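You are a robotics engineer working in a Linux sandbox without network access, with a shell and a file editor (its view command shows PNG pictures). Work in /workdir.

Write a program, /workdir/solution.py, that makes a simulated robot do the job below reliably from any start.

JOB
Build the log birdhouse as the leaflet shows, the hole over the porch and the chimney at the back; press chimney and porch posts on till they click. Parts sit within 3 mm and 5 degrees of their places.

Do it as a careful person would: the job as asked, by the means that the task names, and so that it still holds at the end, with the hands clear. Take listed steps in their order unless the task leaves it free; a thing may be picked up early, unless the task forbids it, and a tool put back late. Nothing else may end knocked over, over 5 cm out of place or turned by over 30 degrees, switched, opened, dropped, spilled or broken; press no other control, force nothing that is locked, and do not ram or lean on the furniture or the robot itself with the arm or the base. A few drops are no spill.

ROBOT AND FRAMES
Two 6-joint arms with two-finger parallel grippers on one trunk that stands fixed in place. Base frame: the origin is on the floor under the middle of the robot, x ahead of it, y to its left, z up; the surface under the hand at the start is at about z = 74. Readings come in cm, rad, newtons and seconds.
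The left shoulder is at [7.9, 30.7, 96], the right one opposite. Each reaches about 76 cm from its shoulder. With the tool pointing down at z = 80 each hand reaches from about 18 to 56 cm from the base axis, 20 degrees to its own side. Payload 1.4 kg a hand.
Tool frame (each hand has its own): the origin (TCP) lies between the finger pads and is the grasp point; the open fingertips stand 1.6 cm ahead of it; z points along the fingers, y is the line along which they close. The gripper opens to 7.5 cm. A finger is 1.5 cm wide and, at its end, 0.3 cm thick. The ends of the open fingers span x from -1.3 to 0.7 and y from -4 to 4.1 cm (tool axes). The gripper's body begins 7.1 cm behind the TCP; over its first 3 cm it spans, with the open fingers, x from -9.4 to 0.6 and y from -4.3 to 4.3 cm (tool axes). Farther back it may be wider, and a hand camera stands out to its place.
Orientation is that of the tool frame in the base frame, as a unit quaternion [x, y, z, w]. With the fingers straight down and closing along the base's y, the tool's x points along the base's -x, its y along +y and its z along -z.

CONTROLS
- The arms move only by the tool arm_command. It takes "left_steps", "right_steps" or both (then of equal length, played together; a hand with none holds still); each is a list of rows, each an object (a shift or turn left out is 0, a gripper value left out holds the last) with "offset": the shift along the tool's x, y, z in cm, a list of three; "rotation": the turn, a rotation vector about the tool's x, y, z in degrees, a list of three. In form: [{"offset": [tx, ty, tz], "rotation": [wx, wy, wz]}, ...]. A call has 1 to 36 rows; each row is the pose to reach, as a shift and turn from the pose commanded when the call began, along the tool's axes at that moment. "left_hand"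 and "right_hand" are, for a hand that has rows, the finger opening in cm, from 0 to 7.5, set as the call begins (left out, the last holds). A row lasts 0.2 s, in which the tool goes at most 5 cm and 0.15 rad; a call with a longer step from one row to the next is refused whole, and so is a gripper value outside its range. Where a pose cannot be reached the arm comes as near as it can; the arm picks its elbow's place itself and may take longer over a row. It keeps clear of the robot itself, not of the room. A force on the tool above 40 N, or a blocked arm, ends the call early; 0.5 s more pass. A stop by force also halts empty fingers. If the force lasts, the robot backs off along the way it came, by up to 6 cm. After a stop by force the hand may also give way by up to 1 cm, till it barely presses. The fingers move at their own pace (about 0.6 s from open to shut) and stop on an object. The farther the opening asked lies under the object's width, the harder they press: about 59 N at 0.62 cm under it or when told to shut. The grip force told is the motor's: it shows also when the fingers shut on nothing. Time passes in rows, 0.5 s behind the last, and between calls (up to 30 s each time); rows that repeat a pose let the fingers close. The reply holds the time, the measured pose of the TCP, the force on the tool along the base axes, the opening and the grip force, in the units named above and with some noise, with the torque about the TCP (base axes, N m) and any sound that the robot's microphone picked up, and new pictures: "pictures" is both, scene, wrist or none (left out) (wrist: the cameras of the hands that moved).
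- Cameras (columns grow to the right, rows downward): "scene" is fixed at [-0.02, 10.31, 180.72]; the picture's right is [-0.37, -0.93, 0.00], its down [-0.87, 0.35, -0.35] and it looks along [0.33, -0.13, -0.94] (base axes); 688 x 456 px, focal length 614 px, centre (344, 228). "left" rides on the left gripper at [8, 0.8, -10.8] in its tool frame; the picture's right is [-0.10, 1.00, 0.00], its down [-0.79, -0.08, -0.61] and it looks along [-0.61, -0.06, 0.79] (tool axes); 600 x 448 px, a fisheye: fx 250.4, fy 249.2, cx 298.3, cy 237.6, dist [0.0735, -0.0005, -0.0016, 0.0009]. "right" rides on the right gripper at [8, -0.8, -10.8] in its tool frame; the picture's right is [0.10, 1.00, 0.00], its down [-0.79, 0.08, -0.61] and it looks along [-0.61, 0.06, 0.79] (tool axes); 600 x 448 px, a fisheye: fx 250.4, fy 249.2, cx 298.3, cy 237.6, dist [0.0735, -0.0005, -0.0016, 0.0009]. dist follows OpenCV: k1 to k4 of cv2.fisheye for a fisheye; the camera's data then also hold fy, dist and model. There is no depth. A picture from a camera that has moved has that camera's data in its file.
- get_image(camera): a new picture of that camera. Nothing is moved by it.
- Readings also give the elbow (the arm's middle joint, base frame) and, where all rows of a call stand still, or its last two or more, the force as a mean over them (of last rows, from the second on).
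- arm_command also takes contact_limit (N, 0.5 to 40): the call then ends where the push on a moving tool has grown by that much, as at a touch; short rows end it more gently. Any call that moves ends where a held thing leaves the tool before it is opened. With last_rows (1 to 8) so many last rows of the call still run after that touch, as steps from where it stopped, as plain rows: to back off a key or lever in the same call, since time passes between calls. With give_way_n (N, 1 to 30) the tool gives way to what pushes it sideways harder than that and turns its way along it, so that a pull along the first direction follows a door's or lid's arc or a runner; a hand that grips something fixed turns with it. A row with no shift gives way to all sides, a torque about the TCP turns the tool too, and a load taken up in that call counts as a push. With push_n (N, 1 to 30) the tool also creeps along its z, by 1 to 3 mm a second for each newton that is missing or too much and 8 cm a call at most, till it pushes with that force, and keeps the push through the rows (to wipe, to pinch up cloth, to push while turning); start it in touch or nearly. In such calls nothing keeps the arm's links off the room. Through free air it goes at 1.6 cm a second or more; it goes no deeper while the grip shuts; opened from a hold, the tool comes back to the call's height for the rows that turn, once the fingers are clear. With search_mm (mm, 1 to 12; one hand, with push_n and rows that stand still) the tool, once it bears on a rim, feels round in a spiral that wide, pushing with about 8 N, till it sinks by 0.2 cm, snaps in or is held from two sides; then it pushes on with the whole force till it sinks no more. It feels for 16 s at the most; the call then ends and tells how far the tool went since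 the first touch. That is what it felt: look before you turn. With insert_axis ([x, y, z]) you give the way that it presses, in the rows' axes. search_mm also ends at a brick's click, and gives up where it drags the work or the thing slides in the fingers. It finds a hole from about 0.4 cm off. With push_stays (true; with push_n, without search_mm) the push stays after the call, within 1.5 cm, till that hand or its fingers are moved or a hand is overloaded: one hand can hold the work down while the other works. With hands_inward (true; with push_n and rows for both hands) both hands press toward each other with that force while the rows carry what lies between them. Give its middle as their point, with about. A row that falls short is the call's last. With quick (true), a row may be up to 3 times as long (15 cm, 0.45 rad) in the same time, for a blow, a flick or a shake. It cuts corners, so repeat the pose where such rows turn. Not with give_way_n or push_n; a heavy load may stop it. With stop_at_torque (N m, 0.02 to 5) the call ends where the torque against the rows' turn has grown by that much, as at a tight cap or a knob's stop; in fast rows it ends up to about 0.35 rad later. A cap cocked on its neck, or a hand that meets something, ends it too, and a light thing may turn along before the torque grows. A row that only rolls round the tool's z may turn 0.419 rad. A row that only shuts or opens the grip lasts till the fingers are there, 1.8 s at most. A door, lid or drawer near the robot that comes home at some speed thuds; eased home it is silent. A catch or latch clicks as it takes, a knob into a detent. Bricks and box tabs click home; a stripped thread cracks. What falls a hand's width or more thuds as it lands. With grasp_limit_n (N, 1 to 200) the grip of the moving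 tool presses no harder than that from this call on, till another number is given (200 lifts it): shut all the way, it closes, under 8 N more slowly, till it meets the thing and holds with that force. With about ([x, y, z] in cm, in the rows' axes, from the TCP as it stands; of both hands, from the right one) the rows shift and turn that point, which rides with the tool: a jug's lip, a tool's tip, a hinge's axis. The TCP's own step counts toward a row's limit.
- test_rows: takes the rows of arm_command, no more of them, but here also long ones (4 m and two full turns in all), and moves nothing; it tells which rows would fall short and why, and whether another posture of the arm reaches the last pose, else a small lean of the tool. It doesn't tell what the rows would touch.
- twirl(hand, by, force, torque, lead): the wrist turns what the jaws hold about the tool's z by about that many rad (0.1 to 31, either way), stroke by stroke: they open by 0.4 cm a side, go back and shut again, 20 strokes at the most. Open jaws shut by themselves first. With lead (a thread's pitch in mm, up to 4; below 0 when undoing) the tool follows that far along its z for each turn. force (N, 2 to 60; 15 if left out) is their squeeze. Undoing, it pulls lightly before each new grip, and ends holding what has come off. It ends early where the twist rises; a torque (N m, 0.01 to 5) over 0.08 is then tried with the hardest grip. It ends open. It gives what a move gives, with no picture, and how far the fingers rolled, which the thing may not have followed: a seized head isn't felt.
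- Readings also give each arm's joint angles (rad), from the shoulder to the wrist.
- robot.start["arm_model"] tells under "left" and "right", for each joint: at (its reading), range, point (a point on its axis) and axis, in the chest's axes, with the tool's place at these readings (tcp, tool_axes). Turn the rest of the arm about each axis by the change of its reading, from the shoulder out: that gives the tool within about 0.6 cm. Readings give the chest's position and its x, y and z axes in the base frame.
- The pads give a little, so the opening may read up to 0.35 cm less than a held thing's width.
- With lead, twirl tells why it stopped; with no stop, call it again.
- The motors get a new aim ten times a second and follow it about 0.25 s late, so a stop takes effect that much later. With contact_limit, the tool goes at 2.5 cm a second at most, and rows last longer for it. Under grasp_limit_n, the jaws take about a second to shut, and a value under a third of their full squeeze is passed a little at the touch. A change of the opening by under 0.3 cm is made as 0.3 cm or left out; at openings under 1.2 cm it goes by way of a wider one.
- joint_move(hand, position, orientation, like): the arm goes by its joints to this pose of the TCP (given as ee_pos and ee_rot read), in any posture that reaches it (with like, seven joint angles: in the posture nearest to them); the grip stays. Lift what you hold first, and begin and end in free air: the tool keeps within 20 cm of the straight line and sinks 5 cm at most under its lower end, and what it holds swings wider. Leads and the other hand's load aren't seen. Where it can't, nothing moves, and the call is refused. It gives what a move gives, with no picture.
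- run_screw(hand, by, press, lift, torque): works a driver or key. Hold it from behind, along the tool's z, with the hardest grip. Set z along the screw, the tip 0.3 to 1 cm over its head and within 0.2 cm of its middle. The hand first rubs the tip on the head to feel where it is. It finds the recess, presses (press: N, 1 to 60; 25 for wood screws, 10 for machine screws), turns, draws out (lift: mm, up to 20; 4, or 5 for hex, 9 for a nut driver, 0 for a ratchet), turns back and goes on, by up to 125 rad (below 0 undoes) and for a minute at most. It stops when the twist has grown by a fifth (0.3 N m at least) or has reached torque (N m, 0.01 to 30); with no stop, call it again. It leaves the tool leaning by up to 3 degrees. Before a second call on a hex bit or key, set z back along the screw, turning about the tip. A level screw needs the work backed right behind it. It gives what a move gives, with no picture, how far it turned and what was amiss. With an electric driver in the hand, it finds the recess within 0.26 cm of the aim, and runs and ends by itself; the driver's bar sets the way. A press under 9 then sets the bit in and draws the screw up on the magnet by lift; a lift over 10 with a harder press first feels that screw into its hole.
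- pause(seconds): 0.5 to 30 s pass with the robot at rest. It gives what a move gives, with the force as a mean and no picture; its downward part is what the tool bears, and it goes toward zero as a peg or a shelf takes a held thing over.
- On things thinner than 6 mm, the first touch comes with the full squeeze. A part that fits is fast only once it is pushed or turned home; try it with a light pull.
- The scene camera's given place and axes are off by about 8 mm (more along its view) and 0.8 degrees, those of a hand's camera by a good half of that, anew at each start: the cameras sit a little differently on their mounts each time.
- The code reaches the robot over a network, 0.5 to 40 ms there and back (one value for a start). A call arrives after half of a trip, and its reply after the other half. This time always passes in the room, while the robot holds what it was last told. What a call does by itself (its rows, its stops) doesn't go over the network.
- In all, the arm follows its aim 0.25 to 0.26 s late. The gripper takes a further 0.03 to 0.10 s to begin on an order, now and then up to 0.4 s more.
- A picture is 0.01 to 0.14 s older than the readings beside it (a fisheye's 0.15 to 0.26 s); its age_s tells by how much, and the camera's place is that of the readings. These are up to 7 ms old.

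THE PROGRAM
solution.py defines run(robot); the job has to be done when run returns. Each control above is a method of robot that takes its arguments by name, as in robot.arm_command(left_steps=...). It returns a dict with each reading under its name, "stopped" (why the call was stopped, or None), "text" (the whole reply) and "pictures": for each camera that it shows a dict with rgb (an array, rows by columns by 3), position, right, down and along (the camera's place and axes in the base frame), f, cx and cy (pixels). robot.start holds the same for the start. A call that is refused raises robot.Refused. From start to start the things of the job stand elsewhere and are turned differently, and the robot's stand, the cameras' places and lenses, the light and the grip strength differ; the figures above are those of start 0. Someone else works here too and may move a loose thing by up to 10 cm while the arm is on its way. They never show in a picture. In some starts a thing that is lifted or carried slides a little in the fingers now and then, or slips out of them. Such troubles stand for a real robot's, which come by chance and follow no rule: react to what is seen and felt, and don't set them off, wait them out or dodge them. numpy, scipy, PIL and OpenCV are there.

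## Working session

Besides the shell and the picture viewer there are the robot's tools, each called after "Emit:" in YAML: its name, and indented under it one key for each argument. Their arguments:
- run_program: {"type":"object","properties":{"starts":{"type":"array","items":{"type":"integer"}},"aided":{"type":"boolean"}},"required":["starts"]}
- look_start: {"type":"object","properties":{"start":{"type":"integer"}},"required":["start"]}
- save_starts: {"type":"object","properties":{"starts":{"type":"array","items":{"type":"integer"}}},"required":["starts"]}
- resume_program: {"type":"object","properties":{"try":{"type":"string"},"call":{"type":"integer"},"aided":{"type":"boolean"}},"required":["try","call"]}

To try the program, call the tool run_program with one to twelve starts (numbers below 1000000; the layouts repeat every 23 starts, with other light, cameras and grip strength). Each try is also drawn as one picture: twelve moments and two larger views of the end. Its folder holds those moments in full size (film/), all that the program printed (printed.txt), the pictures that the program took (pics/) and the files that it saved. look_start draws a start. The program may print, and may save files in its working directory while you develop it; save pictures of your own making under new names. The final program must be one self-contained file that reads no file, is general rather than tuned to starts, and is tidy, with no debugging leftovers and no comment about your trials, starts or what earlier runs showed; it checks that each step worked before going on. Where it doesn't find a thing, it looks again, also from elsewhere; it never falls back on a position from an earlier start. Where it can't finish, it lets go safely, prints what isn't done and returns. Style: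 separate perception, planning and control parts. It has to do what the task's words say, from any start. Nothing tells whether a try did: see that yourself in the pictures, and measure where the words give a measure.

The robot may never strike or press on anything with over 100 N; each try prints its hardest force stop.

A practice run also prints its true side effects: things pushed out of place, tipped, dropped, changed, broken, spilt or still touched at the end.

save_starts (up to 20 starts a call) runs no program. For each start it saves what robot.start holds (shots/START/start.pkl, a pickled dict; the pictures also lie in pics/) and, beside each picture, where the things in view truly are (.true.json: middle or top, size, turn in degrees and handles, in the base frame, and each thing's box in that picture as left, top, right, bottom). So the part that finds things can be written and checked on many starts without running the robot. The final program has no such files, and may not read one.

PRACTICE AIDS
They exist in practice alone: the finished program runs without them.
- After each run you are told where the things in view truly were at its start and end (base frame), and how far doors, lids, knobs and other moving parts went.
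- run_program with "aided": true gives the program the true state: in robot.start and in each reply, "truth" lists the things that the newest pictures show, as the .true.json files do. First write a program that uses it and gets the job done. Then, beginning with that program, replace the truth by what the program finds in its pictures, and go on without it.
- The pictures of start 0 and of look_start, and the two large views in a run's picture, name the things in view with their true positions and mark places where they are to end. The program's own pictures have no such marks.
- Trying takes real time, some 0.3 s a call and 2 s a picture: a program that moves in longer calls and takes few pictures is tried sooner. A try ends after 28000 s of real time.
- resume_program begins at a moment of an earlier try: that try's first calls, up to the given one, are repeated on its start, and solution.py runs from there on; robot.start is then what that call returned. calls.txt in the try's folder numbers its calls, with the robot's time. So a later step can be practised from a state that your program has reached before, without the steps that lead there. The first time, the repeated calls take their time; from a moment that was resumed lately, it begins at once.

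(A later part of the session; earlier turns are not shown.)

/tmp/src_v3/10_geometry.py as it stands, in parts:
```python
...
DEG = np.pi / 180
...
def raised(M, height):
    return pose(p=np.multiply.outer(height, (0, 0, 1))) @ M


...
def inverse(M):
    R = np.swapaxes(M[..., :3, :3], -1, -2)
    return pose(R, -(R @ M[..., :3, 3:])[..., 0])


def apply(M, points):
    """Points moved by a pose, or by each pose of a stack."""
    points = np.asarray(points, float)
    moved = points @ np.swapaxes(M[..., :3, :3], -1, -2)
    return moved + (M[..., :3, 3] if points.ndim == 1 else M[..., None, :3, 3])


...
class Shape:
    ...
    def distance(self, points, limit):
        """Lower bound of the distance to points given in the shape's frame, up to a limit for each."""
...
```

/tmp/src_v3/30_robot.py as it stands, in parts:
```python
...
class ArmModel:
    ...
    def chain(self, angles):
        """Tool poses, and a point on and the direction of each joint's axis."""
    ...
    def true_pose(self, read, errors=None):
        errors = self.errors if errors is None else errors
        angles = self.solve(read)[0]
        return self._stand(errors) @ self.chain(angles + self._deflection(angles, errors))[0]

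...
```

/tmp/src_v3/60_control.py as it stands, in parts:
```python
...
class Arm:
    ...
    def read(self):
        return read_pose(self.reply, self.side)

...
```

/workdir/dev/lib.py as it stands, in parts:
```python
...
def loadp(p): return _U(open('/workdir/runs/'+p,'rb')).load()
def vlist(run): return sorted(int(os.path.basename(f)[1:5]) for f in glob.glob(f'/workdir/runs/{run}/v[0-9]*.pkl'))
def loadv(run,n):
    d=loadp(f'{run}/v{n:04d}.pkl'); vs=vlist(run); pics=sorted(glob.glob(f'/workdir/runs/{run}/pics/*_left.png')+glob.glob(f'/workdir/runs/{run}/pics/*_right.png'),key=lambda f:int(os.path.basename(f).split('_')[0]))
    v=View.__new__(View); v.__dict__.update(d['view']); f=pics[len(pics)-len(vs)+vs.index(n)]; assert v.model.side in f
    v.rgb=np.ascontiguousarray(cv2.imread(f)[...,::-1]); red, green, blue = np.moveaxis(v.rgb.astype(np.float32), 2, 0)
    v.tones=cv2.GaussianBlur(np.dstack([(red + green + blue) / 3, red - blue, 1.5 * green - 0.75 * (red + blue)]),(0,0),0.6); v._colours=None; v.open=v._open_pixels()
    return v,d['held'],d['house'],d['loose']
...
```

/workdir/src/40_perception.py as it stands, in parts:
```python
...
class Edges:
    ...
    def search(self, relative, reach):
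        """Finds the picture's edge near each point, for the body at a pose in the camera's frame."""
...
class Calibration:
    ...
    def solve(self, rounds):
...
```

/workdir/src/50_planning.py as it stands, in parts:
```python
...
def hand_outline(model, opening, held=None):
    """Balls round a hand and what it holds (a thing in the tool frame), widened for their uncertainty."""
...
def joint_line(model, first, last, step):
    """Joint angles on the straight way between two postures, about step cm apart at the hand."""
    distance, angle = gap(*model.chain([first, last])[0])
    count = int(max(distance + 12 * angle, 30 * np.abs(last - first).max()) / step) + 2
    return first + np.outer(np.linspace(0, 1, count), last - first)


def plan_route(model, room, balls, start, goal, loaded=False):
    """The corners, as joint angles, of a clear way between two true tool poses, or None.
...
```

View /tmp/m1.png

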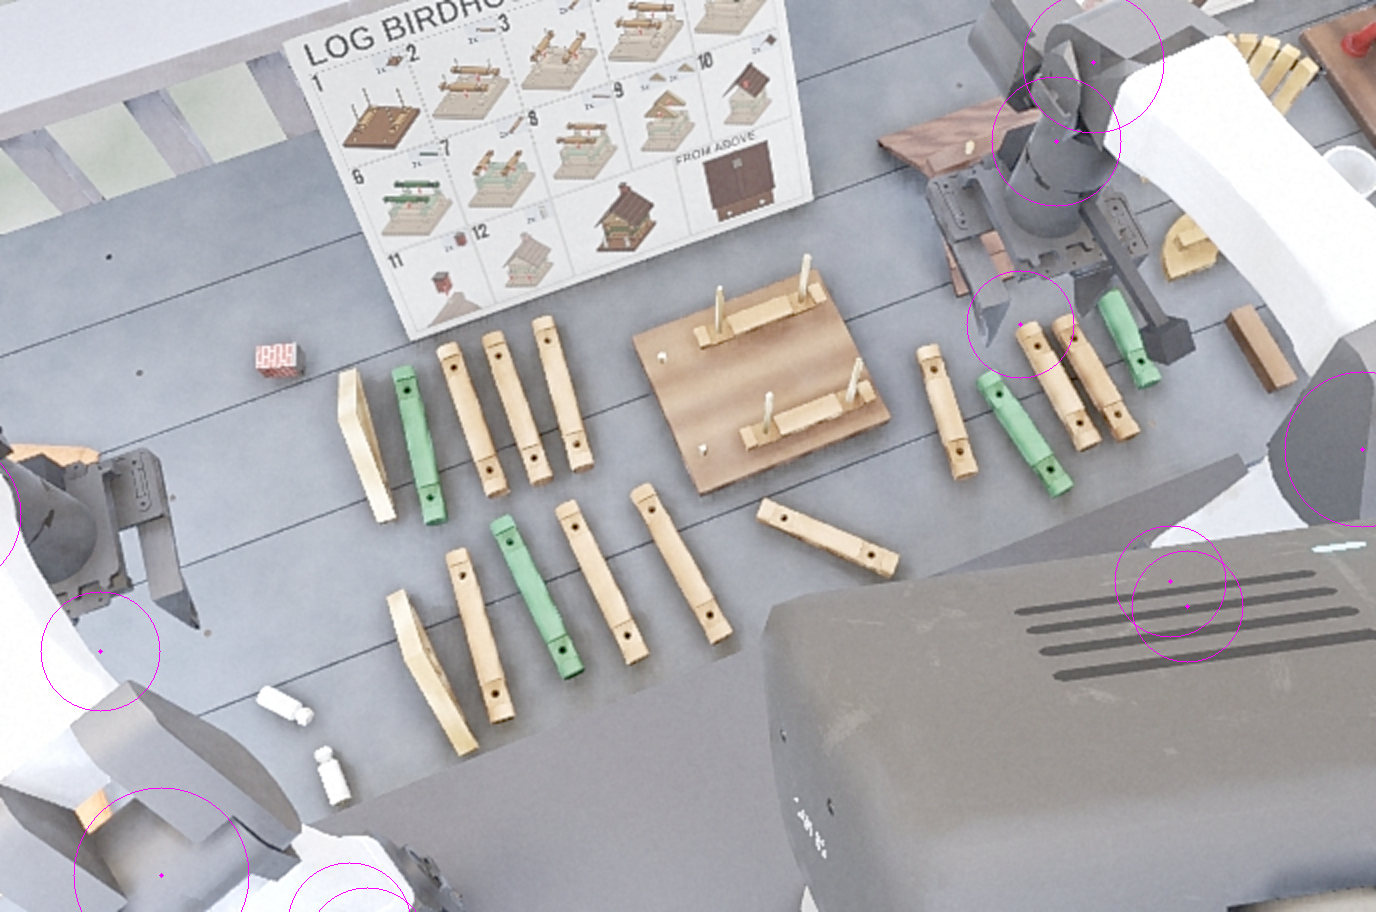

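```bash
cd /workdir && sed -n 1,420p src/40_perception.py
```

```text
# =============================================================================
# Perception: pictures, edge fits, finding parts, and calibration
# =============================================================================

def ramp(value, low, high):
    return np.clip((value - low) / (high - low), 0, 1)


def sample(image, pixels, how=cv2.INTER_LINEAR):
    """Image values at a 2-D array of pixel positions; zero outside."""
    return cv2.remap(image, np.ascontiguousarray(pixels, np.float32), None, how)


class View:
    """A fisheye picture of a wrist camera, with the pose of the camera and its hand."""

    def __init__(self, model, reply, picture):
        self.model, self.opening = model, reply[model.side + "_width"]
        self.read = read_pose(reply, model.side)
        self.given_mount = inverse(self.read) @ camera_pose(picture)
        self.focal = np.array([picture["f"], picture["fy"]])
        self.centre = np.array([picture["cx"], picture["cy"]]) - 0.5
        self.distortion = np.r_[np.array(picture["dist"])[::-1], 1]
        self.rgb = picture["rgb"]
        red, green, blue = np.moveaxis(self.rgb.astype(np.float32), 2, 0)
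        tones = np.dstack([(red + green + blue) / 3, red - blue, 1.5 * green - 0.75 * (red + blue)])
        self.tones = cv2.GaussianBlur(tones, (0, 0), 0.6)
        self.wobble = np.zeros(6)
        self._colours = None
        self.place()
        self.open = self._open_pixels()

    def camera_for(self, errors):
        return self.model.true_pose(self.read, errors) @ self.given_mount @ self.model.mount_error(errors)

    def place(self):
        self.camera = self.camera_for(self.model.errors) @ from_twist(self.wobble)
        self.tool = self.camera @ inverse(self.given_mount @ self.model.mount_error())
        self.eye = self.camera[:3, 3]

    def pixels_of(self, local):
        """Pixel positions of points in the camera's frame."""
        across = np.hypot(local[..., X], local[..., Y]) + 1e-9
        angle = np.arctan2(across, local[..., Z])
        scale = angle * np.polyval(self.distortion, angle * angle) / across
        return local[..., :2] * scale[..., None] * self.focal + self.centre

    def project(self, points):
        return self.pixels_of((points - self.eye) @ self.camera[:3, :3])

    def _open_pixels(self):
        """Mask of the pixels inside the lens that the hand does not cover."""
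        mask = np.zeros(self.rgb.shape[:2], np.uint8)
        cv2.circle(mask, tuple(int(c) for c in self.centre), 296, 1, -1)
        for piece in hand_pieces(self.opening):
            points = (piece[:, None] + piece[None]).reshape(-1, 3) / 2
            outline = cv2.convexHull(self.project(apply(self.tool, points)).round().astype(np.int32))
            cv2.fillConvexPoly(mask, outline, 0)
        return cv2.erode(mask, np.ones((7, 7)), borderValue=0).astype(np.float32)

    def shows(self, points):
        """Which points fall on open pixels."""
        if not len(points):
            return np.zeros(0, bool)
        return sample(self.open, self.project(points)[None], cv2.INTER_NEAREST)[0] > 0

    @property
    def colours(self):
        """How warm, green, bright and unlike the table each pixel is, from 0 to 1."""
        if self._colours is None:
            self._colours = self._classify()
        return self._colours

    def _classify(self):
        smooth = cv2.GaussianBlur(self.rgb.astype(np.float32), (0, 0), 0.8)
        red, green, blue = np.moveaxis(np.log(smooth + 15) - 0.6 * np.log(268 - smooth), 2, 0)
        tint = np.dstack([red - blue, green - (red + blue) / 2, (red + green + blue) / 3])
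        spots = np.array(list(itertools.product(np.arange(30, 62), np.arange(-45, 46), [TABLE])))
        spots = spots[self.shows(spots)]
        seen = sample(tint, self.project(spots)[None])[0] if len(spots) > 50 else tint[self.open > 0]
        table = np.median(seen[seen[:, 0] <= np.median(seen[:, 0])], axis=0)
        tint[..., 2] -= table[2]
        tint[..., :2] -= table[:2] * np.exp(0.5 * np.minimum(tint[..., 2:], 0))
        bare = (np.abs(tint) < (0.22, 0.08, 0.5)).all(2) * self.open
        local = cv2.resize(np.dstack([tint * bare[..., None], bare]), None, fx=0.25, fy=0.25,
                           interpolation=cv2.INTER_AREA)
        local = cv2.resize(cv2.GaussianBlur(local, (0, 0), 6), self.open.shape[::-1])
        warmth, greenness, light = np.moveaxis(tint - local[..., :3] / (local[..., 3:] + 0.02), 2, 0)
        green = ramp(greenness - 0.3 * np.maximum(warmth, 0), 0.12, 0.24) * (1 - ramp(light, 0.9, 1.3))
        warm, bright = ramp(warmth, 0.18, 0.34), ramp(light, 0.2, 0.45)
        solid = np.maximum.reduce([warm, green, bright])
        return np.dstack([np.maximum(warm, bright) * (1 - green), green, bright * (1 - ramp(warmth, 0.3, 0.6)),
                          solid]).astype(np.float32)

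    def hidden(self, points, things, own=None):
        """Which points lie behind any of the things."""
        hidden = np.zeros(len(points), bool)
        for thing in things:
            into, rest = inverse(thing.pose), np.flatnonzero(~hidden)
            grow, short = (-0.01, 0.05) if thing is own else (0.04, 0.3)
            hidden[rest] = thing.shape.hides(apply(into, self.eye), apply(into, points[rest]), grow, short)
        return hidden


class Edges:
    """Model edge points of one rigid body that a view should show, and where it shows them."""

    def __init__(self, view, points, tangents, clarity=1.0):
        self.view, self.points, self.tangents, self.clarity = view, points, tangents, clarity

    @classmethod
    def of(cls, view, body, others):
        """The edges of a body, which is a list of things; the first one gives the frame."""
        points, tangents, clarity = [], [], []
        for thing in body:
            shape = thing.shape
            toward = unit(apply(inverse(thing.pose), view.eye) - shape.points)
            facing = np.sort([(toward * shape.left).sum(1), (toward * shape.right).sum(1)], axis=0)
            keep = np.flatnonzero((facing[1] > 0) & ((facing[0] <= 0) | shape.sharp & (facing[0] > 0.25)))
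            keep = keep[view.shows(apply(thing.pose, shape.points[keep]))]
            keep = keep[~view.hidden(apply(thing.pose, shape.points[keep]), list(body) + list(others), thing)]
            local = inverse(body[0].pose) @ thing.pose
            points.append(apply(local, shape.points[keep]))
            tangents.append(shape.tangents[keep] @ local[:3, :3].T)
            clarity.append(shape.clarity[keep])
        return cls(view, np.vstack(points), np.vstack(tangents), np.concatenate(clarity))

    def search(self, relative, reach):
        """Finds the picture's edge near each point, for the body at a pose in the camera's frame."""
        expected = self.view.pixels_of(apply(relative, self.points))
        stretch = 100 * (self.view.pixels_of(apply(relative, self.points + 0.01 * self.tangents)) - expected)
        along, self.weights = unit(stretch), self.clarity * np.clip(norm(stretch) / 2.5, 0.4, 3)
        self.normals = along[:, ::-1] * (-1, 1)
        offsets = np.arange(-reach - 1.5, reach + 1.6, 0.5)
        slope = self._slopes(expected, along, offsets)
        before, here, after = slope[:, :-2], slope[:, 1:-1], slope[:, 2:]
        merit = here * (here >= before) * (here > after) * np.exp(-0.5 * (offsets[2:-2] / (0.62 * reach)) ** 2)
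        best = np.arange(len(merit)), merit.argmax(1)
        bend = np.minimum(before[best] - 2 * here[best] + after[best], -1e-3)
        found = offsets[2:-2][best[1]] + np.clip(0.25 * (before[best] - after[best]) / bend, -0.5, 0.5)
        self.pixels = expected + found[:, None] * self.normals
        self.strength = np.where(merit[best] > 0, here[best], 0)

    def _slopes(self, pixels, along, offsets):
        lines = pixels[:, None] + offsets[:, None] * self.normals[:, None]
        profile = sum(sample(self.view.tones, lines + side * along[:, None], cv2.INTER_CUBIC)
                      for side in (-1.2, 0, 1.2)) / 3
        return norm(profile[:, 2:] - profile[:, :-2])

    def misses(self, relative):
        return ((self.pixels - self.view.pixels_of(apply(relative, self.points))) * self.normals).sum(1)

    def jacobian(self, relative):
        """Pixels that each point moves across its edge for a twist of the body."""
        steps = relative @ pose(p=1e-3 * np.eye(4, 3))
        across = (self.view.pixels_of(apply(steps, self.points)) * self.normals).sum(2)
        slopes = (across[:3] - across[3]).T * 1e3
        return np.c_[slopes, np.cross(self.points, slopes)]

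    def equations(self, relative, tolerance):
        """Normal equations for a twist of the body, with far misses weighted down."""
        miss, jacobian = self.misses(relative), self.jacobian(relative)
        weight = 0.8 * self.weights * ramp(self.strength, 3, 25) ** 2 / (1 + (miss / tolerance) ** 2) ** 2
        return jacobian.T * weight @ jacobian, jacobian.T @ (weight * miss)

    def agreement(self, relative):
        """From 0 to 1 for each point: how surely the picture has an edge there."""
        return ramp(self.strength, 4, 12) * (1 - ramp(np.abs(self.misses(relative)), 0.7, 1.5))


class Outline(Edges):
    """Edges that are only sought where a large convex thing ends and the table begins."""

    def _slopes(self, pixels, along, offsets):
        outward = np.sign(((pixels - (pixels.min(0) + pixels.max(0)) / 2) * self.normals).sum(1))[:, None]

        def solid(distances):
            return np.mean([sample(self.view.colours, pixels[:, None] + (offsets[1:-1] + d * outward)[..., None]
                                   * self.normals[:, None])[..., SOLID] for d in distances], axis=0)

        return 40 * np.maximum(solid((-1, -3, -6, -10, -15)) - solid((1, 2, 3)) - 0.4, 0)


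COARSE, MEDIUM, FINE = (10, 7, 5, 3, 2, 2), (5, 3, 2, 2), (3, 2, 2)
ON_TABLE = np.array([1.0, 1.0, 0.08, 0.15 * DEG, 0.15 * DEG, 10 * DEG])
FREE = np.array([1.0, 1.0, 1.0, 3 * DEG, 3 * DEG, 5 * DEG])
NEARBY = np.array([0.3, 0.3, 0.2, 0.4 * DEG, 0.4 * DEG, 1 * DEG])
PLAY = np.array([0.07, 0.07, 0.04, 0.12 * DEG, 0.12 * DEG, 0.3 * DEG])
IN_HAND = np.array([0.25, 0.05, 0.25, 0.7 * DEG, 2 * DEG, 0.7 * DEG])
SLID = np.array([0.9, 0.07, 0.6, 1 * DEG, 12 * DEG, 1 * DEG])
WOBBLE = np.array([0.04] * 3 + [0.07 * DEG] * 3)


class Fit:
    """Moves a body from its given pose till its edges lie on those of the views.

    The spread tells how far it may be off, along and about the axes of a frame.
    The support is the share of its expected edges that the pictures confirm.
    While that is poor, the fit starts again from other poses.
    """

    def __init__(self, views, body, others=(), spread=ON_TABLE, reaches=MEDIUM, frame=None, restarts=0,
                 enough=0.82, finder=Edges):
        self.start = body[0].pose
        into_axes = adjoint(inverse(pose(p=self.start[:3, 3]) if frame is None else frame) @ self.start)
        self.prior = into_axes.T / spread ** 2 @ into_axes
        self.edges = [e for e in (finder.of(view, body, others) for view in views) if len(e.points) >= 8]
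        self.count = sum(len(edges.points) for edges in self.edges)
        best = self._descend(self.start, reaches)
        if restarts and self.edges:
            best = self._descend(self._improve(best, restarts, enough)[1], (2,))
        self.support, self.pose = best

    def _improve(self, best, restarts, enough):
        """Tries steps that move the edges by a few pixels, and now and then a fresh start."""
        jacobian = np.vstack([edges.jacobian(self.relative(edges)) for edges in self.edges])
        visible = jacobian.T @ jacobian / len(jacobian)
        near, far = (np.linalg.cholesky(np.linalg.inv(m)) for m in (2 * self.prior + visible / 6, 1.5 * self.prior))
        for number, kick in enumerate(np.random.default_rng(0).normal(size=(restarts, 6))):
            if best[0] > enough:
                break
            if number % 3 == 2:
                result = self._descend(self.start @ from_twist(far @ kick), COARSE)
            else:
                result = self._descend(best[1] @ from_twist(near @ kick), MEDIUM)
            best = max(best, result, key=self._merit)
        return best

    def _merit(self, result):
        support, where = result
        offset = to_twist(inverse(self.start) @ where)
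        return support - 0.03 * np.log1p(offset @ self.prior @ offset / 4)

    def _descend(self, start, reaches):
        self.pose = start
        for reach in reaches:
            for edges in self.edges:
                edges.search(self.relative(edges), reach)
            for _ in range(2):
                stiffness, pull = self.prior, -self.prior @ to_twist(inverse(self.start) @ self.pose)
                for edges in self.edges:
                    matrix, vector = self._equations(edges, 0.4 * reach, shaky=len(self.edges) > 1)
                    stiffness, pull = stiffness + matrix, pull + vector
                self.pose = self.pose @ from_twist(np.linalg.solve(stiffness, pull))
        confirmed = sum(edges.weights @ edges.agreement(self.relative(edges)) for edges in self.edges)
        return confirmed / (sum(edges.weights.sum() for edges in self.edges) + 5), self.pose

    def relative(self, edges):
        return inverse(edges.view.camera) @ self.pose

    def _equations(self, edges, tolerance, shaky):
        matrix, vector = edges.equations(self.relative(edges), tolerance)
        if not shaky:
            return matrix, vector
        carry = adjoint(inverse(self.relative(edges)))
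        soften = np.linalg.inv(np.eye(6) + matrix @ (carry * WOBBLE ** 2) @ carry.T)
        return soften @ matrix, soften @ vector


def best_views(views, thing, others, count):
    """The views that show a thing largest and most fully."""
    probes = apply(thing.pose, thing.kind.hull.points[::3])
    probes += 0.15 * (thing.middle - probes)
    rated = []
    for view in views:
        shown = view.shows(probes)
        if shown.mean() > 0.3:
            shown[shown] = ~view.hidden(probes[shown], others)
            offset = view.eye - thing.middle
            rated.append((shown.mean() ** 2 * (0.3 + unit(offset)[Z]) / norm(offset) ** 2, view))
    return [view for merit, view in sorted(rated, key=lambda r: -r[0])[:count] if merit > 0]


def colour_share(views, thing, others=()):
    """How much of what the views show at a thing's place has its colour."""
    probes = apply(thing.pose, thing.kind.hull.points)
    probes += 0.3 * (probes.mean(0) - probes)
    values = [np.zeros(1)]
    for view in views:
        shown = probes[view.shows(probes)]
        shown = shown[~view.hidden(shown, others)]
        if len(shown):
            values.append(sample(view.colours, view.project(shown)[None])[0, :, thing.kind.colour])
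    return np.concatenate(values).mean()


class Map:
    """What the views show at a few heights over the table, as seen from above."""

    CELL, HEIGHTS = 0.4, (1.0, 3.5, 6.0)

    def __init__(self, views, others=(), low=(12, -64), high=(80, 60), heights=HEIGHTS):
        xs, ys = (np.arange(a, b, self.CELL) for a, b in zip(low, high))
        self.cells = np.stack(np.meshgrid(xs, ys, indexing="ij"), -1)
        self.heights = heights
        masks = [self._mask(view, others) for view in views]
        self.layers = [self._layer(views, masks, TABLE + height) for height in heights]

    @staticmethod
    def _mask(view, others):
        mask = view.open.copy()
        for piece in (apply(thing.pose, p) for thing in others for p in thing.shape.pieces):
            if apply(inverse(view.camera), piece)[:, Z].min() > 0:
                cv2.fillConvexPoly(mask, cv2.convexHull(view.project(piece).round().astype(np.int32)), 0)
        return mask

    def _layer(self, views, masks, z):
        points = np.insert(self.cells, Z, z, axis=-1)
        total, weights = 0.7e-3, 1e-3
        for view, mask in zip(views, masks):
            pixels, offset = view.project(points), view.eye - points
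            weight = (sample(mask, pixels) * (30 / norm(offset)) ** 2 * unit(offset)[..., Z] ** 2)[..., None]
            total, weights = total + weight * sample(view.colours, pixels), weights + weight
        return ramp(total / weights, 0.45, 0.92).astype(np.float32)

    def candidates(self, kind, rest):
        """Yields the matches (score, pose on the table) of a kind in a resting pose, best first."""
        reach = int(kind.hull.radius / self.CELL) + 4
        grid = np.stack(np.meshgrid(*[np.arange(-reach, reach + 1) * self.CELL] * 2, indexing="ij"), -1)
        yaws = np.arange(0, np.pi, (15 if kind.hull.radius < 4 else 6) * DEG)
        scores = np.array([self._match(kind, spin(Z, yaw) @ rest, grid) for yaw in yaws])
        best = scores.max(0)
        while True:
            cell = np.unravel_index(best.argmax(), best.shape)
            where = pose(turn(Z, yaws[scores[:, cell[0], cell[1]].argmax()]), np.r_[self.cells[cell], TABLE])
            yield best[cell], where
            best[self.under(Thing(kind, where @ rest), 1.2)] = -1

    def under(self, thing, margin):
        """Mask of the cells that a thing stands on."""
        points = np.insert(self.cells.reshape(-1, 2), Z, TABLE + self.heights[0], axis=1)
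        near = thing.kind.hull.distance(apply(inverse(thing.pose), points), margin + 0.1) < margin
        return near.reshape(self.cells.shape[:2])

    def erase(self, thing):
        self.layers[0][self.under(thing, 0.4)] = 0

    def _match(self, kind, where, grid):
        distances = [kind.hull.distance(apply(inverse(where), np.insert(grid.reshape(-1, 2), Z, z, axis=1)), 3)
                     .reshape(grid.shape[:2]) for z in self.heights]
        inside = [(d < -0.1) / (np.array(distances) < -0.1).sum() for d in distances]
        around = [(d > 0.35) & (distances[0] < 1.1) for d in distances]
        shares = np.array([0.7, 0.2, 0.1][:len(self.heights)])
        score = 0
        for layer, body, ring, share in zip(self.layers, inside, around, shares / shares.sum()):
            for channel, kernel in ((kind.colour, body), (SOLID, -share * ring / ring.sum())):
                if kernel.any():
                    score = score + cv2.filter2D(layer[..., channel], -1, kernel, borderType=cv2.BORDER_CONSTANT)
        return score


class Ground:
    """The table top: how far it surely reaches toward the robot, and where things stand that are not known parts."""

    FOREIGN_HEIGHT = 22.0

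    def __init__(self, views, things):
        chart = Map(views, things, heights=(0.3,))
        self.origin, self.size = chart.cells[0, 0], chart.cells.shape[:2]
        feet = np.vstack([apply(thing.pose, thing.shape.corners) for thing in things])[:, :2]
        sides = ConvexHull(np.vstack([feet, feet + (40, 0)])).equations
        self.inside = -(chart.cells @ sides[:, :2].T + sides[:, 2]).max(-1)
        solid = (chart.layers[0][..., SOLID] > 0.65) & (self.field(things) > 0.8)
        solid = (solid & (chart.cells[..., X] > feet[:, X].min() + 1)).astype(np.uint8)
        solid = cv2.morphologyEx(solid, cv2.MORPH_OPEN, np.ones((2, 2)))
        self.foreign = self._distances(1 - solid) - self._distances(solid)
        _, _, stats, centres = cv2.connectedComponentsWithStats(solid)
        areas, places = stats[1:, cv2.CC_STAT_AREA] * Map.CELL ** 2, self.origin + centres[1:, ::-1] * Map.CELL
        self.blobs = [(area, np.r_[place, TABLE + 1]) for area, place in zip(areas, places) if area > 2]

    @staticmethod
    def _distances(mask):
        return np.minimum(cv2.distanceTransform(mask, cv2.DIST_L2, 5) * Map.CELL, 50)

    def _cells(self, points):
        return ((points[..., :2] - self.origin) / Map.CELL).round().astype(np.int32)

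    def field(self, things):
        """Each cell's distance from the things, as seen from above."""
        free = np.ones(self.size, np.uint8)
        for thing in things:
            corners = self._cells(apply(thing.pose, thing.shape.corners))
            cv2.fillConvexPoly(free, cv2.convexHull(np.ascontiguousarray(corners[:, ::-1])), 0)
        return self._distances(free)

    def lookup(self, field, points):
        return field[tuple(np.moveaxis(np.clip(self._cells(points), 0, np.array(self.size) - 1), -1, 0))]

    def from_foreign(self, points):
        return np.maximum(self.lookup(self.foreign, points), points[..., Z] - TABLE - self.FOREIGN_HEIGHT)


def rest_of(thing):
    """The way of resting on the table that is nearest to the thing's pose."""
    rests = np.array(list(itertools.chain(*thing.kind.rests)))[:, None] @ thing.kind.symmetries
    return max(rests.reshape(-1, 4, 4), key=lambda rest: rest[Z, :3] @ thing.pose[Z, :3])


def level(thing):
    """The pose of the thing resting on the table that is nearest to its own."""
    rest = rest_of(thing)
    flat = thing.pose @ inverse(rest)
    return pose(turn(Z, heading(flat)), (flat[X, 3], flat[Y, 3], TABLE)) @ rest


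def overlap(a, b):
    """Whether two things would take up the same room."""
    probes = [apply(inverse(q.pose) @ p.pose, (p.kind.hull.points + p.kind.hull.points.mean(0)) / 2)
              for p, q in ((a, b), (b, a))]
    return min(b.kind.hull.distance(probes[0], 1).min(), a.kind.hull.distance(probes[1], 1).min()) < 0


def find_parts(views, wanted, known):
    """Finds loose parts on the table, large ones first; wanted counts them by kind.

    Returns the sure finds, and the doubtful ones in the order in which they deserve a closer look.
    """
    chart, found, doubtful, sought = Map(views, known), [], [], Counter(wanted)
    sought[BACK_GABLE] += sought.pop(FRONT_GABLE, 0)
```

```bash
cd /workdir && sed -n 420,700p src/40_perception.py
```

```text
    def missing(kind):
        return sum(thing.kind is kind for thing in found) < sought[kind]

    def is_free(thing):
        return not any(overlap(thing, other) for other in found + list(known))

    for thing in known:
        chart.erase(thing)
    for kind in sorted(sought, key=lambda k: -k.shape.radius):
        for rests in (r for r in kind.rests[:1] if missing(kind)):
            for score, where in itertools.islice(chart.candidates(kind, rests[0]), sought[kind] + 6):
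                if score < 0.2 or not missing(kind):
                    break
                thing = confirm(views, [Thing(kind, where @ rest) for rest in rests], found + list(known))
                thing.merit = thing.support + 0.5 * score
                if thing.support > 0.8 and score > 0.5 and is_free(thing):
                    found.append(thing)
                    chart.erase(thing)
                else:
                    doubtful.append(thing)
    doubtful.sort(key=lambda thing: -thing.merit)
    for thing in doubtful:
        if thing.support > 0.66 and missing(thing.kind) and is_free(thing):
            found.append(thing)
    doubtful = [thing for thing in doubtful if missing(thing.kind) and is_free(thing)]
    sure = [thing for thing in found if settle_details(views, thing, wanted, found + list(known))]
    sure = [thing for thing in sure if sum(other.kind is thing.kind for other in sure) <= wanted[thing.kind]]
    return sure, [thing for thing in found if thing not in sure] + doubtful


def likely_places(ground, doubtful, wanted, known):
    """Where to look for parts that are wanted: at doubtful finds, and at unexplained patches of about their size."""
    areas = [np.prod(np.sort(kind.shape.high - kind.shape.low)[1:]) for kind in wanted]
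    patches = [place for area, place in ground.blobs if 0.25 * min(areas) < area < 3 * max(areas)]
    places = [(2 * thing.support, thing.middle) for thing in doubtful if thing.support > 0.38]
    places += [(1.0, place) for place in patches]
    middles = np.array([thing.middle for thing in known])
    places.sort(key=lambda lead: norm(middles - lead[1]).min() / 25 - lead[0])
    return [place for _, place in places if abs(place[Y]) < 58 and place[X] < 76]


def settle_details(views, thing, wanted, others):
    """Tells which gable it is and which way round the roof stands; False if the views leave that open."""
    others = [other for other in others if other is not thing]
    if thing.kind in GABLES:
        kinds = [kind for kind in GABLES if wanted[kind]]
        if len(kinds) > 1:
            hole = entrance_evidence(views, thing, others)
            if hole is None:
                return False
            kinds = [FRONT_GABLE if hole > 0.4 else BACK_GABLE]
        thing.kind, thing.shape = kinds[0], kinds[0].shape
    elif thing.kind is ROOF:
        peg = peg_evidence(views, thing, others)
        thing.pose = thing.pose @ HALF_TURN if peg < 0 else thing.pose
        return abs(peg) > 0.15
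    return True


def peg_evidence(views, roof, others):
    """How much brighter the place of the roof's light peg looks than the same place at the other end."""
    ends = np.array([[(0, end * CHIMNEY_Y + y, RIDGE + 0.6) for y in (-0.15, 0, 0.15)] for end in (1, -1)])
    contrasts = []
    for view in best_views(views, roof, others, 6):
        points = apply(Fit([view], [roof], others, NEARBY, FINE).pose, ends.reshape(-1, 3))
        if view.shows(points).all():
            here, there = sample(view.tones, view.project(points).reshape(2, 3, 2))[..., 0].mean(1)
            contrasts.append(np.log((here + 10) / (there + 10)))
    return np.mean(contrasts) if contrasts else 0.0


def entrance_evidence(views, gable, others):
    """How much of an entrance hole's rim the views confirm on a gable; None if none shows its face."""
    trial, scores = Thing(FRONT_GABLE, gable.pose), []
    for view in views:
        if abs(unit(view.eye - gable.middle) @ gable.pose[:3, Y]) > 0.35 and norm(view.eye - gable.middle) < 50:
            fit = Fit([view], [trial], others, NEARBY, FINE)
            for edges in fit.edges if fit.support > 0.4 else ():
                on_rim = norm(edges.points[:, [X, Z]] - (0, 2.8)) < 1.5
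                if on_rim.sum() > 18:
                    scores.append(edges.agreement(fit.relative(edges))[on_rim].mean())
    return np.median(scores) if scores else None


def fit_part(views, thing, others, spread, reaches=COARSE[1:]):
    """Fits a part. A log is also tried one notch's edge farther along, where it looks much the same."""
    best = Fit(views, [thing], others, spread, reaches, restarts=3)
    if thing.kind in LOGS and best.support < 0.93:
        shifted = [Fit(views, [thing.at(best.pose @ shift(x))], others, spread) for x in (1.1, -1.1)]
        best = max([best] + shifted, key=lambda fit: fit.support)
    return best


def support_for(views, thing, others):
    """How well the views confirm a thing, when each camera may be a little off."""
    fits = [Fit([view], [thing], others, NEARBY * 1.3, MEDIUM, restarts=6) for view in views]
    return sum(fit.support * fit.count for fit in fits) / (sum(fit.count for fit in fits) + 1)


def other_length(views, log, others):
    """The log of the other length, flush with this one at one end, if the views show rather that; else None."""
    kind = next(kind for kind in LOGS if kind.colour == log.kind.colour and kind is not log.kind)
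    extra = LONG_SHAPE.high[X] - SHORT_SHAPE.high[X]
    fit = max((Fit(views, [Thing(kind, log.pose @ shift(x))], others) for x in (extra, -extra)),
              key=lambda fit: fit.support)
    rival = Thing(kind, level(Thing(kind, fit.pose)))
    return rival if fit.support > 0.5 and support_for(views, rival, others) > support_for(views, log, others) else None


def confirm(views, guesses, others):
    """Fits each guess at one thing on the table and returns the best, with its support.

    A tall thing hides the table behind it, so it may stand nearer than it seemed.
    """
    chosen, height = best_views(views, guesses[0], others, 3), guesses[0].middle[Z] - TABLE
    nearer = unit(sum((view.eye - guesses[0].middle) * (1, 1, 0) for view in chosen) + np.zeros(3))
    spread, fits = ON_TABLE * np.r_[0.7, 0.7, 1, 1, 1, 0.7], []
    for step in np.arange(0, 0.7 * height, 1.3):
        if not fits or max(fit.support for fit in fits) < 0.66:
            fits += [fit_part(chosen, guess.at(pose(p=step * nearer) @ guess.pose), others, spread) for guess in guesses]
    best = max(fits, key=lambda fit: fit.support)
    thing = guesses[0].at(level(guesses[0].at(best.pose)))
    thing.support = best.support if colour_share(chosen, thing, others) > 0.4 else 0
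    if 0.4 < thing.support < 0.8 and thing.shape.radius > 5:
        thing.support = max(thing.support, support_for(chosen, thing, others) - 0.05)
    if thing.kind in LOGS and 0.5 < thing.support < 0.92 and other_length(chosen, thing, others):
        thing.support = 0
    return thing


def register(view, things):
    """Corrects a view's camera pose, from scratch, by the known things; tells whether that worked."""
    view.wobble = np.zeros(6)
    view.place()
    near = sorted((t for t in things if view.shows(t.middle[None])[0]), key=lambda t: norm(t.middle - view.eye))[:7]
    if len(near) < 2:
        return False
    fit = Fit([view], near, [t for t in things if t not in near], NEARBY * 2, COARSE[1:], restarts=6)
    if fit.support > 0.6:
        view.wobble = to_twist(inverse(view.camera) @ near[0].pose @ inverse(fit.pose) @ view.camera)
        view.place()
    return fit.support > 0.6


def has_gone(view, thing, others):
    """Whether a view clearly shows bare table where a thing was."""
    probes = apply(thing.pose, thing.kind.hull.points)
    probes = probes + 0.3 * (probes.mean(0) - probes)
    shown = probes[view.shows(probes)]
    shown = shown[~view.hidden(shown, others)]
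    if norm(thing.middle - view.eye) > 35 or len(shown) < 0.6 * len(probes):
        return False
    return sample(view.colours, view.project(shown)[None])[0, :, SOLID].mean() < 0.3


def turned_about_middle(thing, angle):
    """The thing, turned about the vertical where it lies."""
    return thing.at(pose(p=thing.middle) @ spin(Z, angle) @ pose(p=-thing.middle) @ thing.pose)


def end_on(eye, thing):
    """Whether a chimney or post shows one of its ends to an eye, rather than its side."""
    return abs(unit(eye - thing.middle) @ thing.pose[:3, Z]) > 0.55


def wrong_way_round(view, chimney):
    """Whether the end of a chimney that a view shows belies its pose: the cap is grey, the foot brick red."""
    cap_shown = (view.eye - chimney.middle) @ chimney.pose[:3, Z] > 0
    end = [(x, y, cap_shown * chimney.shape.high[Z]) for x, y in itertools.product((-0.55, 0, 0.55), repeat=2)]
    side = apply(chimney.pose, np.outer(np.linspace(1, 2.6, 9), (0, 0, 1))) + (0, 0, 1)
    tones = sample(view.tones, view.project(np.array([apply(chimney.pose, np.array(end)), side])))
    end_red, side_red = (tones[..., 1] / (tones[..., 0] + 15)).mean(1)
    return (end_red > side_red) == cap_shown


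def sight_part(view, thing, others):
    """Fits a loose part in a close view.

    A small part may also have turned, or lie the other way round; that shows on a post's side and a chimney's end.
    """
    def fit(guess):
        return fit_part([view], guess, others, NEARBY * (2, 2, 0.8, 1, 1, 4), COARSE)

    best = fit(thing)
    if thing.kind not in (CHIMNEY, POST) or thing.pose[Z, Z] > 0.7:
        return best
    for angle in np.array([18, -18, 35, -35]) * DEG if best.support < 0.7 else ():
        best = max(best, fit(turned_about_middle(thing, angle)), key=lambda f: f.support)
    seen = thing.at(best.pose)
    other_way = fit(turned_about_middle(seen, np.pi))
    if thing.kind is POST:
        flipped = not end_on(view.eye, seen) and other_way.support > best.support
    else:
        flipped = end_on(view.eye, seen) and wrong_way_round(view, seen)
    return other_way if flipped else best


def sight_held(view, held):
    """Fits the part in the hand; unless it is plainly where it was, also as if it had slid."""
    pads, body = view.tool @ shift(z=0.8), [held.at(view.tool @ held.pose)]
    best = Fit([view], body, (), IN_HAND, MEDIUM, pads, restarts=24, enough=0.88)
    if best.support < 0.76:
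        slid = Fit([view], body, (), SLID, (20, 14) + COARSE, pads, restarts=60)
        slid = Fit([view], [held.at(slid.pose)], (), IN_HAND, MEDIUM, pads, restarts=24, enough=0.88)
        best = slid if slid.support > best.support + 0.03 + 7 / (best.count + 1) else best
    return best


def sight_house(view, house, others):
    return Fit([view], house, others, NEARBY * (2, 2, 0.6, 0.6, 0.6, 1.5), (20, 14) + COARSE, restarts=24)


def sight_closely(view, thing, others):
    """The pose of one part of a body that has been fitted as a whole; its parts have a little play."""
    fit = Fit([view], [thing], others, PLAY, FINE, frame=pose(p=thing.middle))
    return fit.pose if fit.support > 0.5 else thing.pose


def misfit(thing, goal):
    """How far a thing's farthest end is from where it should be, sideways and upward."""
    half = (thing.shape.high - thing.shape.low) / 2
    reach = half * (half == half.max())
    ends = thing.shape.middle + np.array([reach, -reach]) * 0.7
    offsets = apply(thing.pose, ends) - apply(goal, ends)
    return norm(offsets[:, :2]).max(), offsets[:, Z].max()


def lock_on_floor(view, near, turns):
    """A sure fit of the floor near a pose in a view whose camera may be some degrees off, or None."""
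    def fit(start):
        plate = Thing(FLOOR, start)
        plate.shape = FLOOR.hull
        spread = FREE * (3, 3, 3, 0.7, 0.7, 1)
        start = Fit([view], [plate], spread=spread, reaches=(36, 28, 20, 14, 9, 6), finder=Outline).pose
        start = Fit([view], [Thing(FLOOR, start)], spread=FREE, reaches=COARSE[1:4]).pose
        return Fit([view], [Thing(FLOOR, start)], spread=FREE, restarts=6)

    def starts():
        yield from (near @ rest for rest in turns)
        chart = Map([view], (), near[:2, 3] - 18, near[:2, 3] + 18, heights=(PLATE - 0.3,))
        where = next(chart.candidates(FLOOR, pose()))[1]
        where = min((where @ rest for rest in FLOOR.rests[0]), key=lambda start: gap(start, near)[1])
        yield from (where @ rest for rest in turns)

    return next((f for f in map(fit, starts()) if f.support > 0.72 and f.count > 250), None)


def refind_house(view, house, others):
    """A sure fit of the house in a view, when it may have been shifted and turned a good way; or None."""
    near = house[0].pose
    chart = Map([view], others, near[:2, 3] - 22, near[:2, 3] + 22, heights=(PLATE - 0.3,))
    where = next(chart.candidates(FLOOR, pose()))[1]
    where = min((where @ rest for rest in FLOOR.rests[0]), key=lambda start: gap(start, near)[1])
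    nearer = unit((view.eye - where[:3, 3]) * (1, 1, 0))
    for start in [near] + [pose(p=step * nearer) @ where for step in (0, 1.5, 3)]:
        body = [thing.at(start @ inverse(near) @ thing.pose) for thing in house]
        fit = Fit([view], body, others, ON_TABLE * (2, 2, 2, 2, 2, 1), (20, 14) + COARSE, restarts=12)
        if fit.support > 0.62:
            return fit
    return None


def measure_mount(model, views):
    """Finds the camera's true mount from the fingers; returns the information on it."""
    prior = np.diag(model.SPREAD[model.MOUNT] ** -2)
    fingers = [Edges(view, *finger_edges(view.opening)) for view in views]
    for reach in (14, 10) + COARSE + FINE:
        stiffness, pull = prior, -prior @ model.errors[model.MOUNT]
        for edges in fingers:
            mount = edges.view.given_mount @ model.mount_error()
            edges.search(inverse(mount), reach)
            matrix, vector = edges.equations(inverse(mount), 0.5 * reach)
            carry = adjoint(mount)
            stiffness, pull = stiffness + carry.T @ matrix @ carry, pull - carry.T @ vector
        model.errors[model.MOUNT] += np.linalg.solve(stiffness, pull)
    return stiffness


class Calibration:
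    """Fits the arms' errors and the poses of things on the table to what many views show."""
```

```bash
cd /workdir && cp -r src /tmp/src_v4 && W=170 ./show 024_start0 612 640 | head -30; grep -c . /dev/null; grep -l leant runs/02*/log.txt; grep -h -B0 leant runs/02*/log.txt | cut -c1-150; cat > /tmp/t.py <<'E'
from lib import *
def arm_balls(model,tools):
    _,P,A=model.chain(model.solve(tools)[0])
    elbow,j4,w,ax=P[...,2,:],P[...,3,:],P[...,4,:],A[...,4,:]
    C=[w+4*ax,w+6.3*ax,j4,(j4+w)/2+3*ax]+[j4+s*(elbow-j4) for s in (.2,.4,.6,.8,1)]
    return np.stack(C,-2),np.array([3.8,4,4.2,3.5,4.5,4.5,4.5,4.5,5])
def clr(b,model,tools):
    C,r=arm_balls(model,tools); P=C.reshape(-1,3); d=np.full(len(P),30.)
    for t in b.house: d=t.shape.distance(apply(inverse(t.pose),P),d)
    return d.reshape(C.shape[:-1])-r
b=loadp('024_start5/ck0764.pkl')[0]
v=loadv('024_start5',769)[0]
arm=[a for a in b.arms.values() if a.side=='right'][0]
route=plan_route(arm.model,b.room,hand_outline(arm.model,7.5),arm.tool,v.tool)
print(route/DEG)
for a,c in zip(route,route[1:]):
    way=arm.model.true_pose(arm.model.chain(joint_line(arm.model,a,c,5))[0])
    print(np.c_[way[:,:3,3],clr(b,arm.model,way)].round(1))
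print([n for n in vlist('024_start0') if 600<n<650], sorted(glob.glob('/workdir/runs/024_start0/ck06*')))
E
./py /tmp/t.py
```

```text
[613] pick chimney left [59.3 30.7] pitch 33 w2.5/4.2 c0.8
[616] part chimney sup 0.59/140 [ 0.08 -0.03 0.18 0.15 0.01 0.44]
[621] set_down left [37. 9.] pitch 33 w2.5/4.2 c0.2
[626] cmd left 6 {} w 2.3 F [-6.0, 3.5, 16.1] stopped in row 4 (left hand): the force on the tool passed its limit at 46 N (the readings are from after the stop); the com
[627] TROUBLE Trouble the left arm stopped: stopped in row 4 (left hand): the force on the tool passed its limit at 46 N (the readings are from after the stop); the comma
[630] held sup 0.51/43 [ 0.37 -0.02 0.11 0.45 16.28 -0.52]
[630] set_down left [32. 11.5] pitch -39 w2.4/4.1 c0.4
[634] cmd left 6 {} w 2.3 F [-0.7, 1.1, 1.2] the left forearm leant on something, up to 8 N | stops so far: 1, the hardest at 46 N
[635] cmd left 5 {} w 2.3 F [-1.8, 1.4, 3.7] the left forearm leant on something, up to 7 N | stops so far: 1, the hardest at 46 N
[636] cmd left 2 {'left_hand': 4.09} w 4.09 F [-2.1, 0.5, 0.8] the left forearm leant on something, up to 6 N | stops so far: 1, the hardest at 46 N
[637] cmd left 6 {} w 4.09 F [0.0, -0.2, 0.1] the left forearm leant on something, up to 5 N | stops so far: 1, the hardest at 46 N
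[638] part chimney sup 0.93/74 [ 0.08 0.88 -0.01 -0.02 0. -0.73]
[638] pick chimney right [32.1 12.4] pitch 50 w2.5/4.2 c0.1
[638] look_at [32.08 12.38 75.84] (19, 1, <function Builder.pick.<locals>.<lambda> at 0x7f0ed5c03c40>)
0
runs/023_start6/log.txt
runs/024_start0/log.txt
runs/024_start10/log.txt
runs/024_start5/log.txt
[745 1121s]    cmd left 4 {} w 3.31 F [-1.9, 1.8, 3.8]  the left forearm leant on something, up to 16 N
--
[746 1123s]    cmd left 6 {} w 3.31 F [-0.7, 0.5, -0.1]  the left forearm leant on something, up to 30 N
--
[747 1124s]    cmd left 2 {} w 3.31 F [-0.5, -0.4, 1.8]  the left forearm leant on something, up to 7 N
--
[748 1125s]    cmd left 2 {'left_hand': 0.0} w 1.43 F [-1.3, -1.1, 2.3]  the left forearm leant on something, up to 7 N
[749 1127s]    cmd left 6 {} w 1.43 F [0.6, 0.2, -0.9]  the left forearm leant on something, up to 6 N
--
[634 931s]    cmd left 6 {} w 2.3 F [-0.7, 1.1, 1.2]  the left forearm leant on something, up to 8 N | stops so far: 1, the hardest at 46 N
--
[635 932s]    cmd left 5 {} w 2.3 F [-1.8, 1.4, 3.7]  the left forearm leant on something, up to 7 N | stops so far: 1, the hardest at 46 N
--
[636 933s]    cmd left 2 {'left_hand': 4.09} w 4.09 F [-2.1, 0.5, 0.8]  the left forearm leant on something, up to 6 N | stops so far: 1, the hardest 
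[637 935s]    cmd left 6 {} w 4.09 F [0.0, -0.2, 0.1]  the left forearm leant on something, up to 5 N | stops so far: 1, the hardest at 46 N
--
[906 1386s]    cmd right 6 {} w 1.48 F [-0.6, -1.6, 2.8]  the right forearm leant on something, up to 11 N
--
[907 1388s]    cmd right 6 {} w 1.48 F [2.2, -0.2, 6.9]  the right forearm leant on something, up to 16 N
--
[908 1389s]    cmd right 2 {'right_hand': 3.2800000000000002} w 3.28 F [-1.1, -0.7, 0.3]  the right forearm leant on something, up to 6 N
--
[994 1491s]    cmd right 6 {} w 1.46 F [-1.0, -0.7, 1.4]  the right forearm leant on something, up to 9 N
--
[995 1493s]    cmd right 6 {} w 1.46 F [-0.2, -0.1, 1.4]  the right forearm leant on something, up to 11 N
--
[1008 1509s]    cmd right 13 {'right_hand': 3.3} w 3.36 F [-0.2, 0.2, 0.0]  the right forearm leant on something, up to 12 N
--
[1010 1510s]    cmd right 4 {} w 3.36 F [-1.5, -1.1, 2.3]  the right forearm leant on something, up to 17 N
--
[1011 1512s]    cmd right 7 {} w 3.36 F [-0.9, -0.2, 0.6]  the right forearm leant on something, up to 15 N
--
[768 1138s]    cmd right 21 {'right_hand': 3.3} w 3.34 F [0.3, -1.0, 0.2]  the right forearm leant on something, up to 12 N
[[-15.01  91.78  88.26  -3.39  -0.44  17.41]
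 [ 30.68  54.9  108.13  33.48 -30.12  55.65]]
[[ 27.1 -36.9 100.   26.2  26.   25.8  26.5  25.5  25.5  25.5  25.5  25. ]
 [ 28.5 -36.5  97.5  26.2  26.   25.8  26.5  25.5  25.5  25.5  25.5  25. ]
 [ 29.7 -35.8  95.   23.1  23.6  25.8  26.   25.5  25.5  25.5  25.5  25. ]
 [ 30.8 -34.9  92.5  19.5  19.6  24.   22.5  25.5  25.5  25.5  25.5  25. ]
 [ 31.5 -33.9  90.   15.5  15.4  20.4  18.5  22.2  25.5  25.5  25.5  25. ]
 [ 32.1 -32.8  87.7  11.1  10.8  16.5  14.   19.   23.2  25.5  25.5  25. ]
 [ 32.4 -31.6  85.4   6.9   6.4  12.5   9.7  16.   20.2  24.7  25.5  25. ]
 [ 32.4 -30.4  83.2   2.7   2.1   8.7   5.5  12.8  17.5  22.3  25.5  25. ]
 [ 32.3 -29.2  81.2   0.7  -1.7   5.5   2.1  10.1  15.1  20.1  25.1  25. ]
 [ 31.9 -28.1  79.3   1.4  -0.9   3.6   1.3   8.2  13.2  18.2  23.2  25. ]]
[604, 610, 616, 624, 630, 633, 638, 641, 646] ['/workdir/runs/024_start0/ck0607.pkl', '/workdir/runs/024_start0/ck0613.pkl', '/workdir/runs/024_start0/ck0629.pkl', '/workdir/runs/024_start0/ck0638.pkl', '/workdir/runs/024_start0/ck0656.pkl', '/workdir/runs/024_start0/ck0672.pkl', '/workdir/runs/024_start0/ck0686.pkl']
```

```bash
cd /workdir && cat > /tmp/t.py <<'E'
from lib import *
import re
def arm_balls(model,tools):
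    _,P,A=model.chain(model.solve(tools)[0])
    elbow,j4,w,ax=P[...,2,:],P[...,3,:],P[...,4,:],A[...,4,:]
    C=[w+4*ax,w+6.3*ax,j4,(j4+w)/2+3*ax]+[j4+s*(elbow-j4) for s in (.2,.4,.6,.8,1)]
    return np.stack(C,-2),np.array([3.8,4,4.2,3.5,4.5,4.5,4.5,4.5,5])
def clr(house,model,tools):
    C,r=arm_balls(model,tools); P=C.reshape(-1,3); d=np.full(len(P),30.)
    for t in house: d=t.shape.distance(apply(inverse(t.pose),P),d)
    return d.reshape(C.shape[:-1])-r
for run in sorted(os.listdir('/workdir/runs')):
    if not run.startswith(('023','024')): continue
    L=open(f'/workdir/runs/{run}/log.txt').read().split('\n')
    leant=[int(l[1:].split()[0]) for l in L if 'leant' in l]
    parts=[int(l[1:].split()[0]) for l in L if re.search(r'\]    (part|held) ',l)]
    for n in vlist(run):
        if n not in parts: continue
        d=loadp(f'{run}/v{n:04d}.pkl'); v=d['view']
        if len(d['house'])<10: continue
        low=v['tool'][2,3]<82
        c=clr(d['house'],v['model'],raised(v['tool'],np.array([0,-3.5*low])))
        hit=[k for k in leant if n-1<=k<=n+5]
        if c.min()<2.5 or hit: print(run,n,v['tool'][:3,3].round(),c.min(1).round(1),c[1].argmin(),hit)
E
./py /tmp/t.py
```

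```text
023_start6 741 [36. 24. 79.] [14.2 11.6] 1 [745, 746]
023_start6 744 [36. 23. 79.] [-0.7 -3.3] 1 [745, 746, 747, 748, 749]
024_start0 630 [37.  9. 83.] [13.1 13.1] 1 [634, 635]
024_start0 638 [32. 10. 79.] [ 0.3 -1.9] 1 [637]
024_start10 844 [ 29. -26.  79.] [2.1 2.2] 1 []
024_start10 902 [40. -9. 90.] [14.1 14.1] 0 [906, 907]
024_start10 910 [ 29. -16.  79.] [-1.2 -1.6] 1 []
024_start10 913 [ 29. -16.  79.] [3.6 1.9] 1 []
024_start10 990 [ 42. -10.  84.] [8.3 8.3] 1 [994, 995]
024_start10 998 [ 29. -17.  79.] [-1.9 -1.9] 1 []
024_start10 1009 [ 29. -16.  80.] [-2.6 -2.6] 1 [1008, 1010, 1011]
024_start11 951 [37. 29. 79.] [ 2.3 -0.3] 1 []
024_start11 954 [37. 29. 79.] [3.  0.4] 1 []
024_start11 970 [37. 26. 80.] [3.4 1.3] 1 []
024_start5 764 [ 32. -28.  79.] [8.8 7.4] 2 [768]
024_start5 769 [ 32. -28.  79.] [-0.9  0.7] 1 [768]
```

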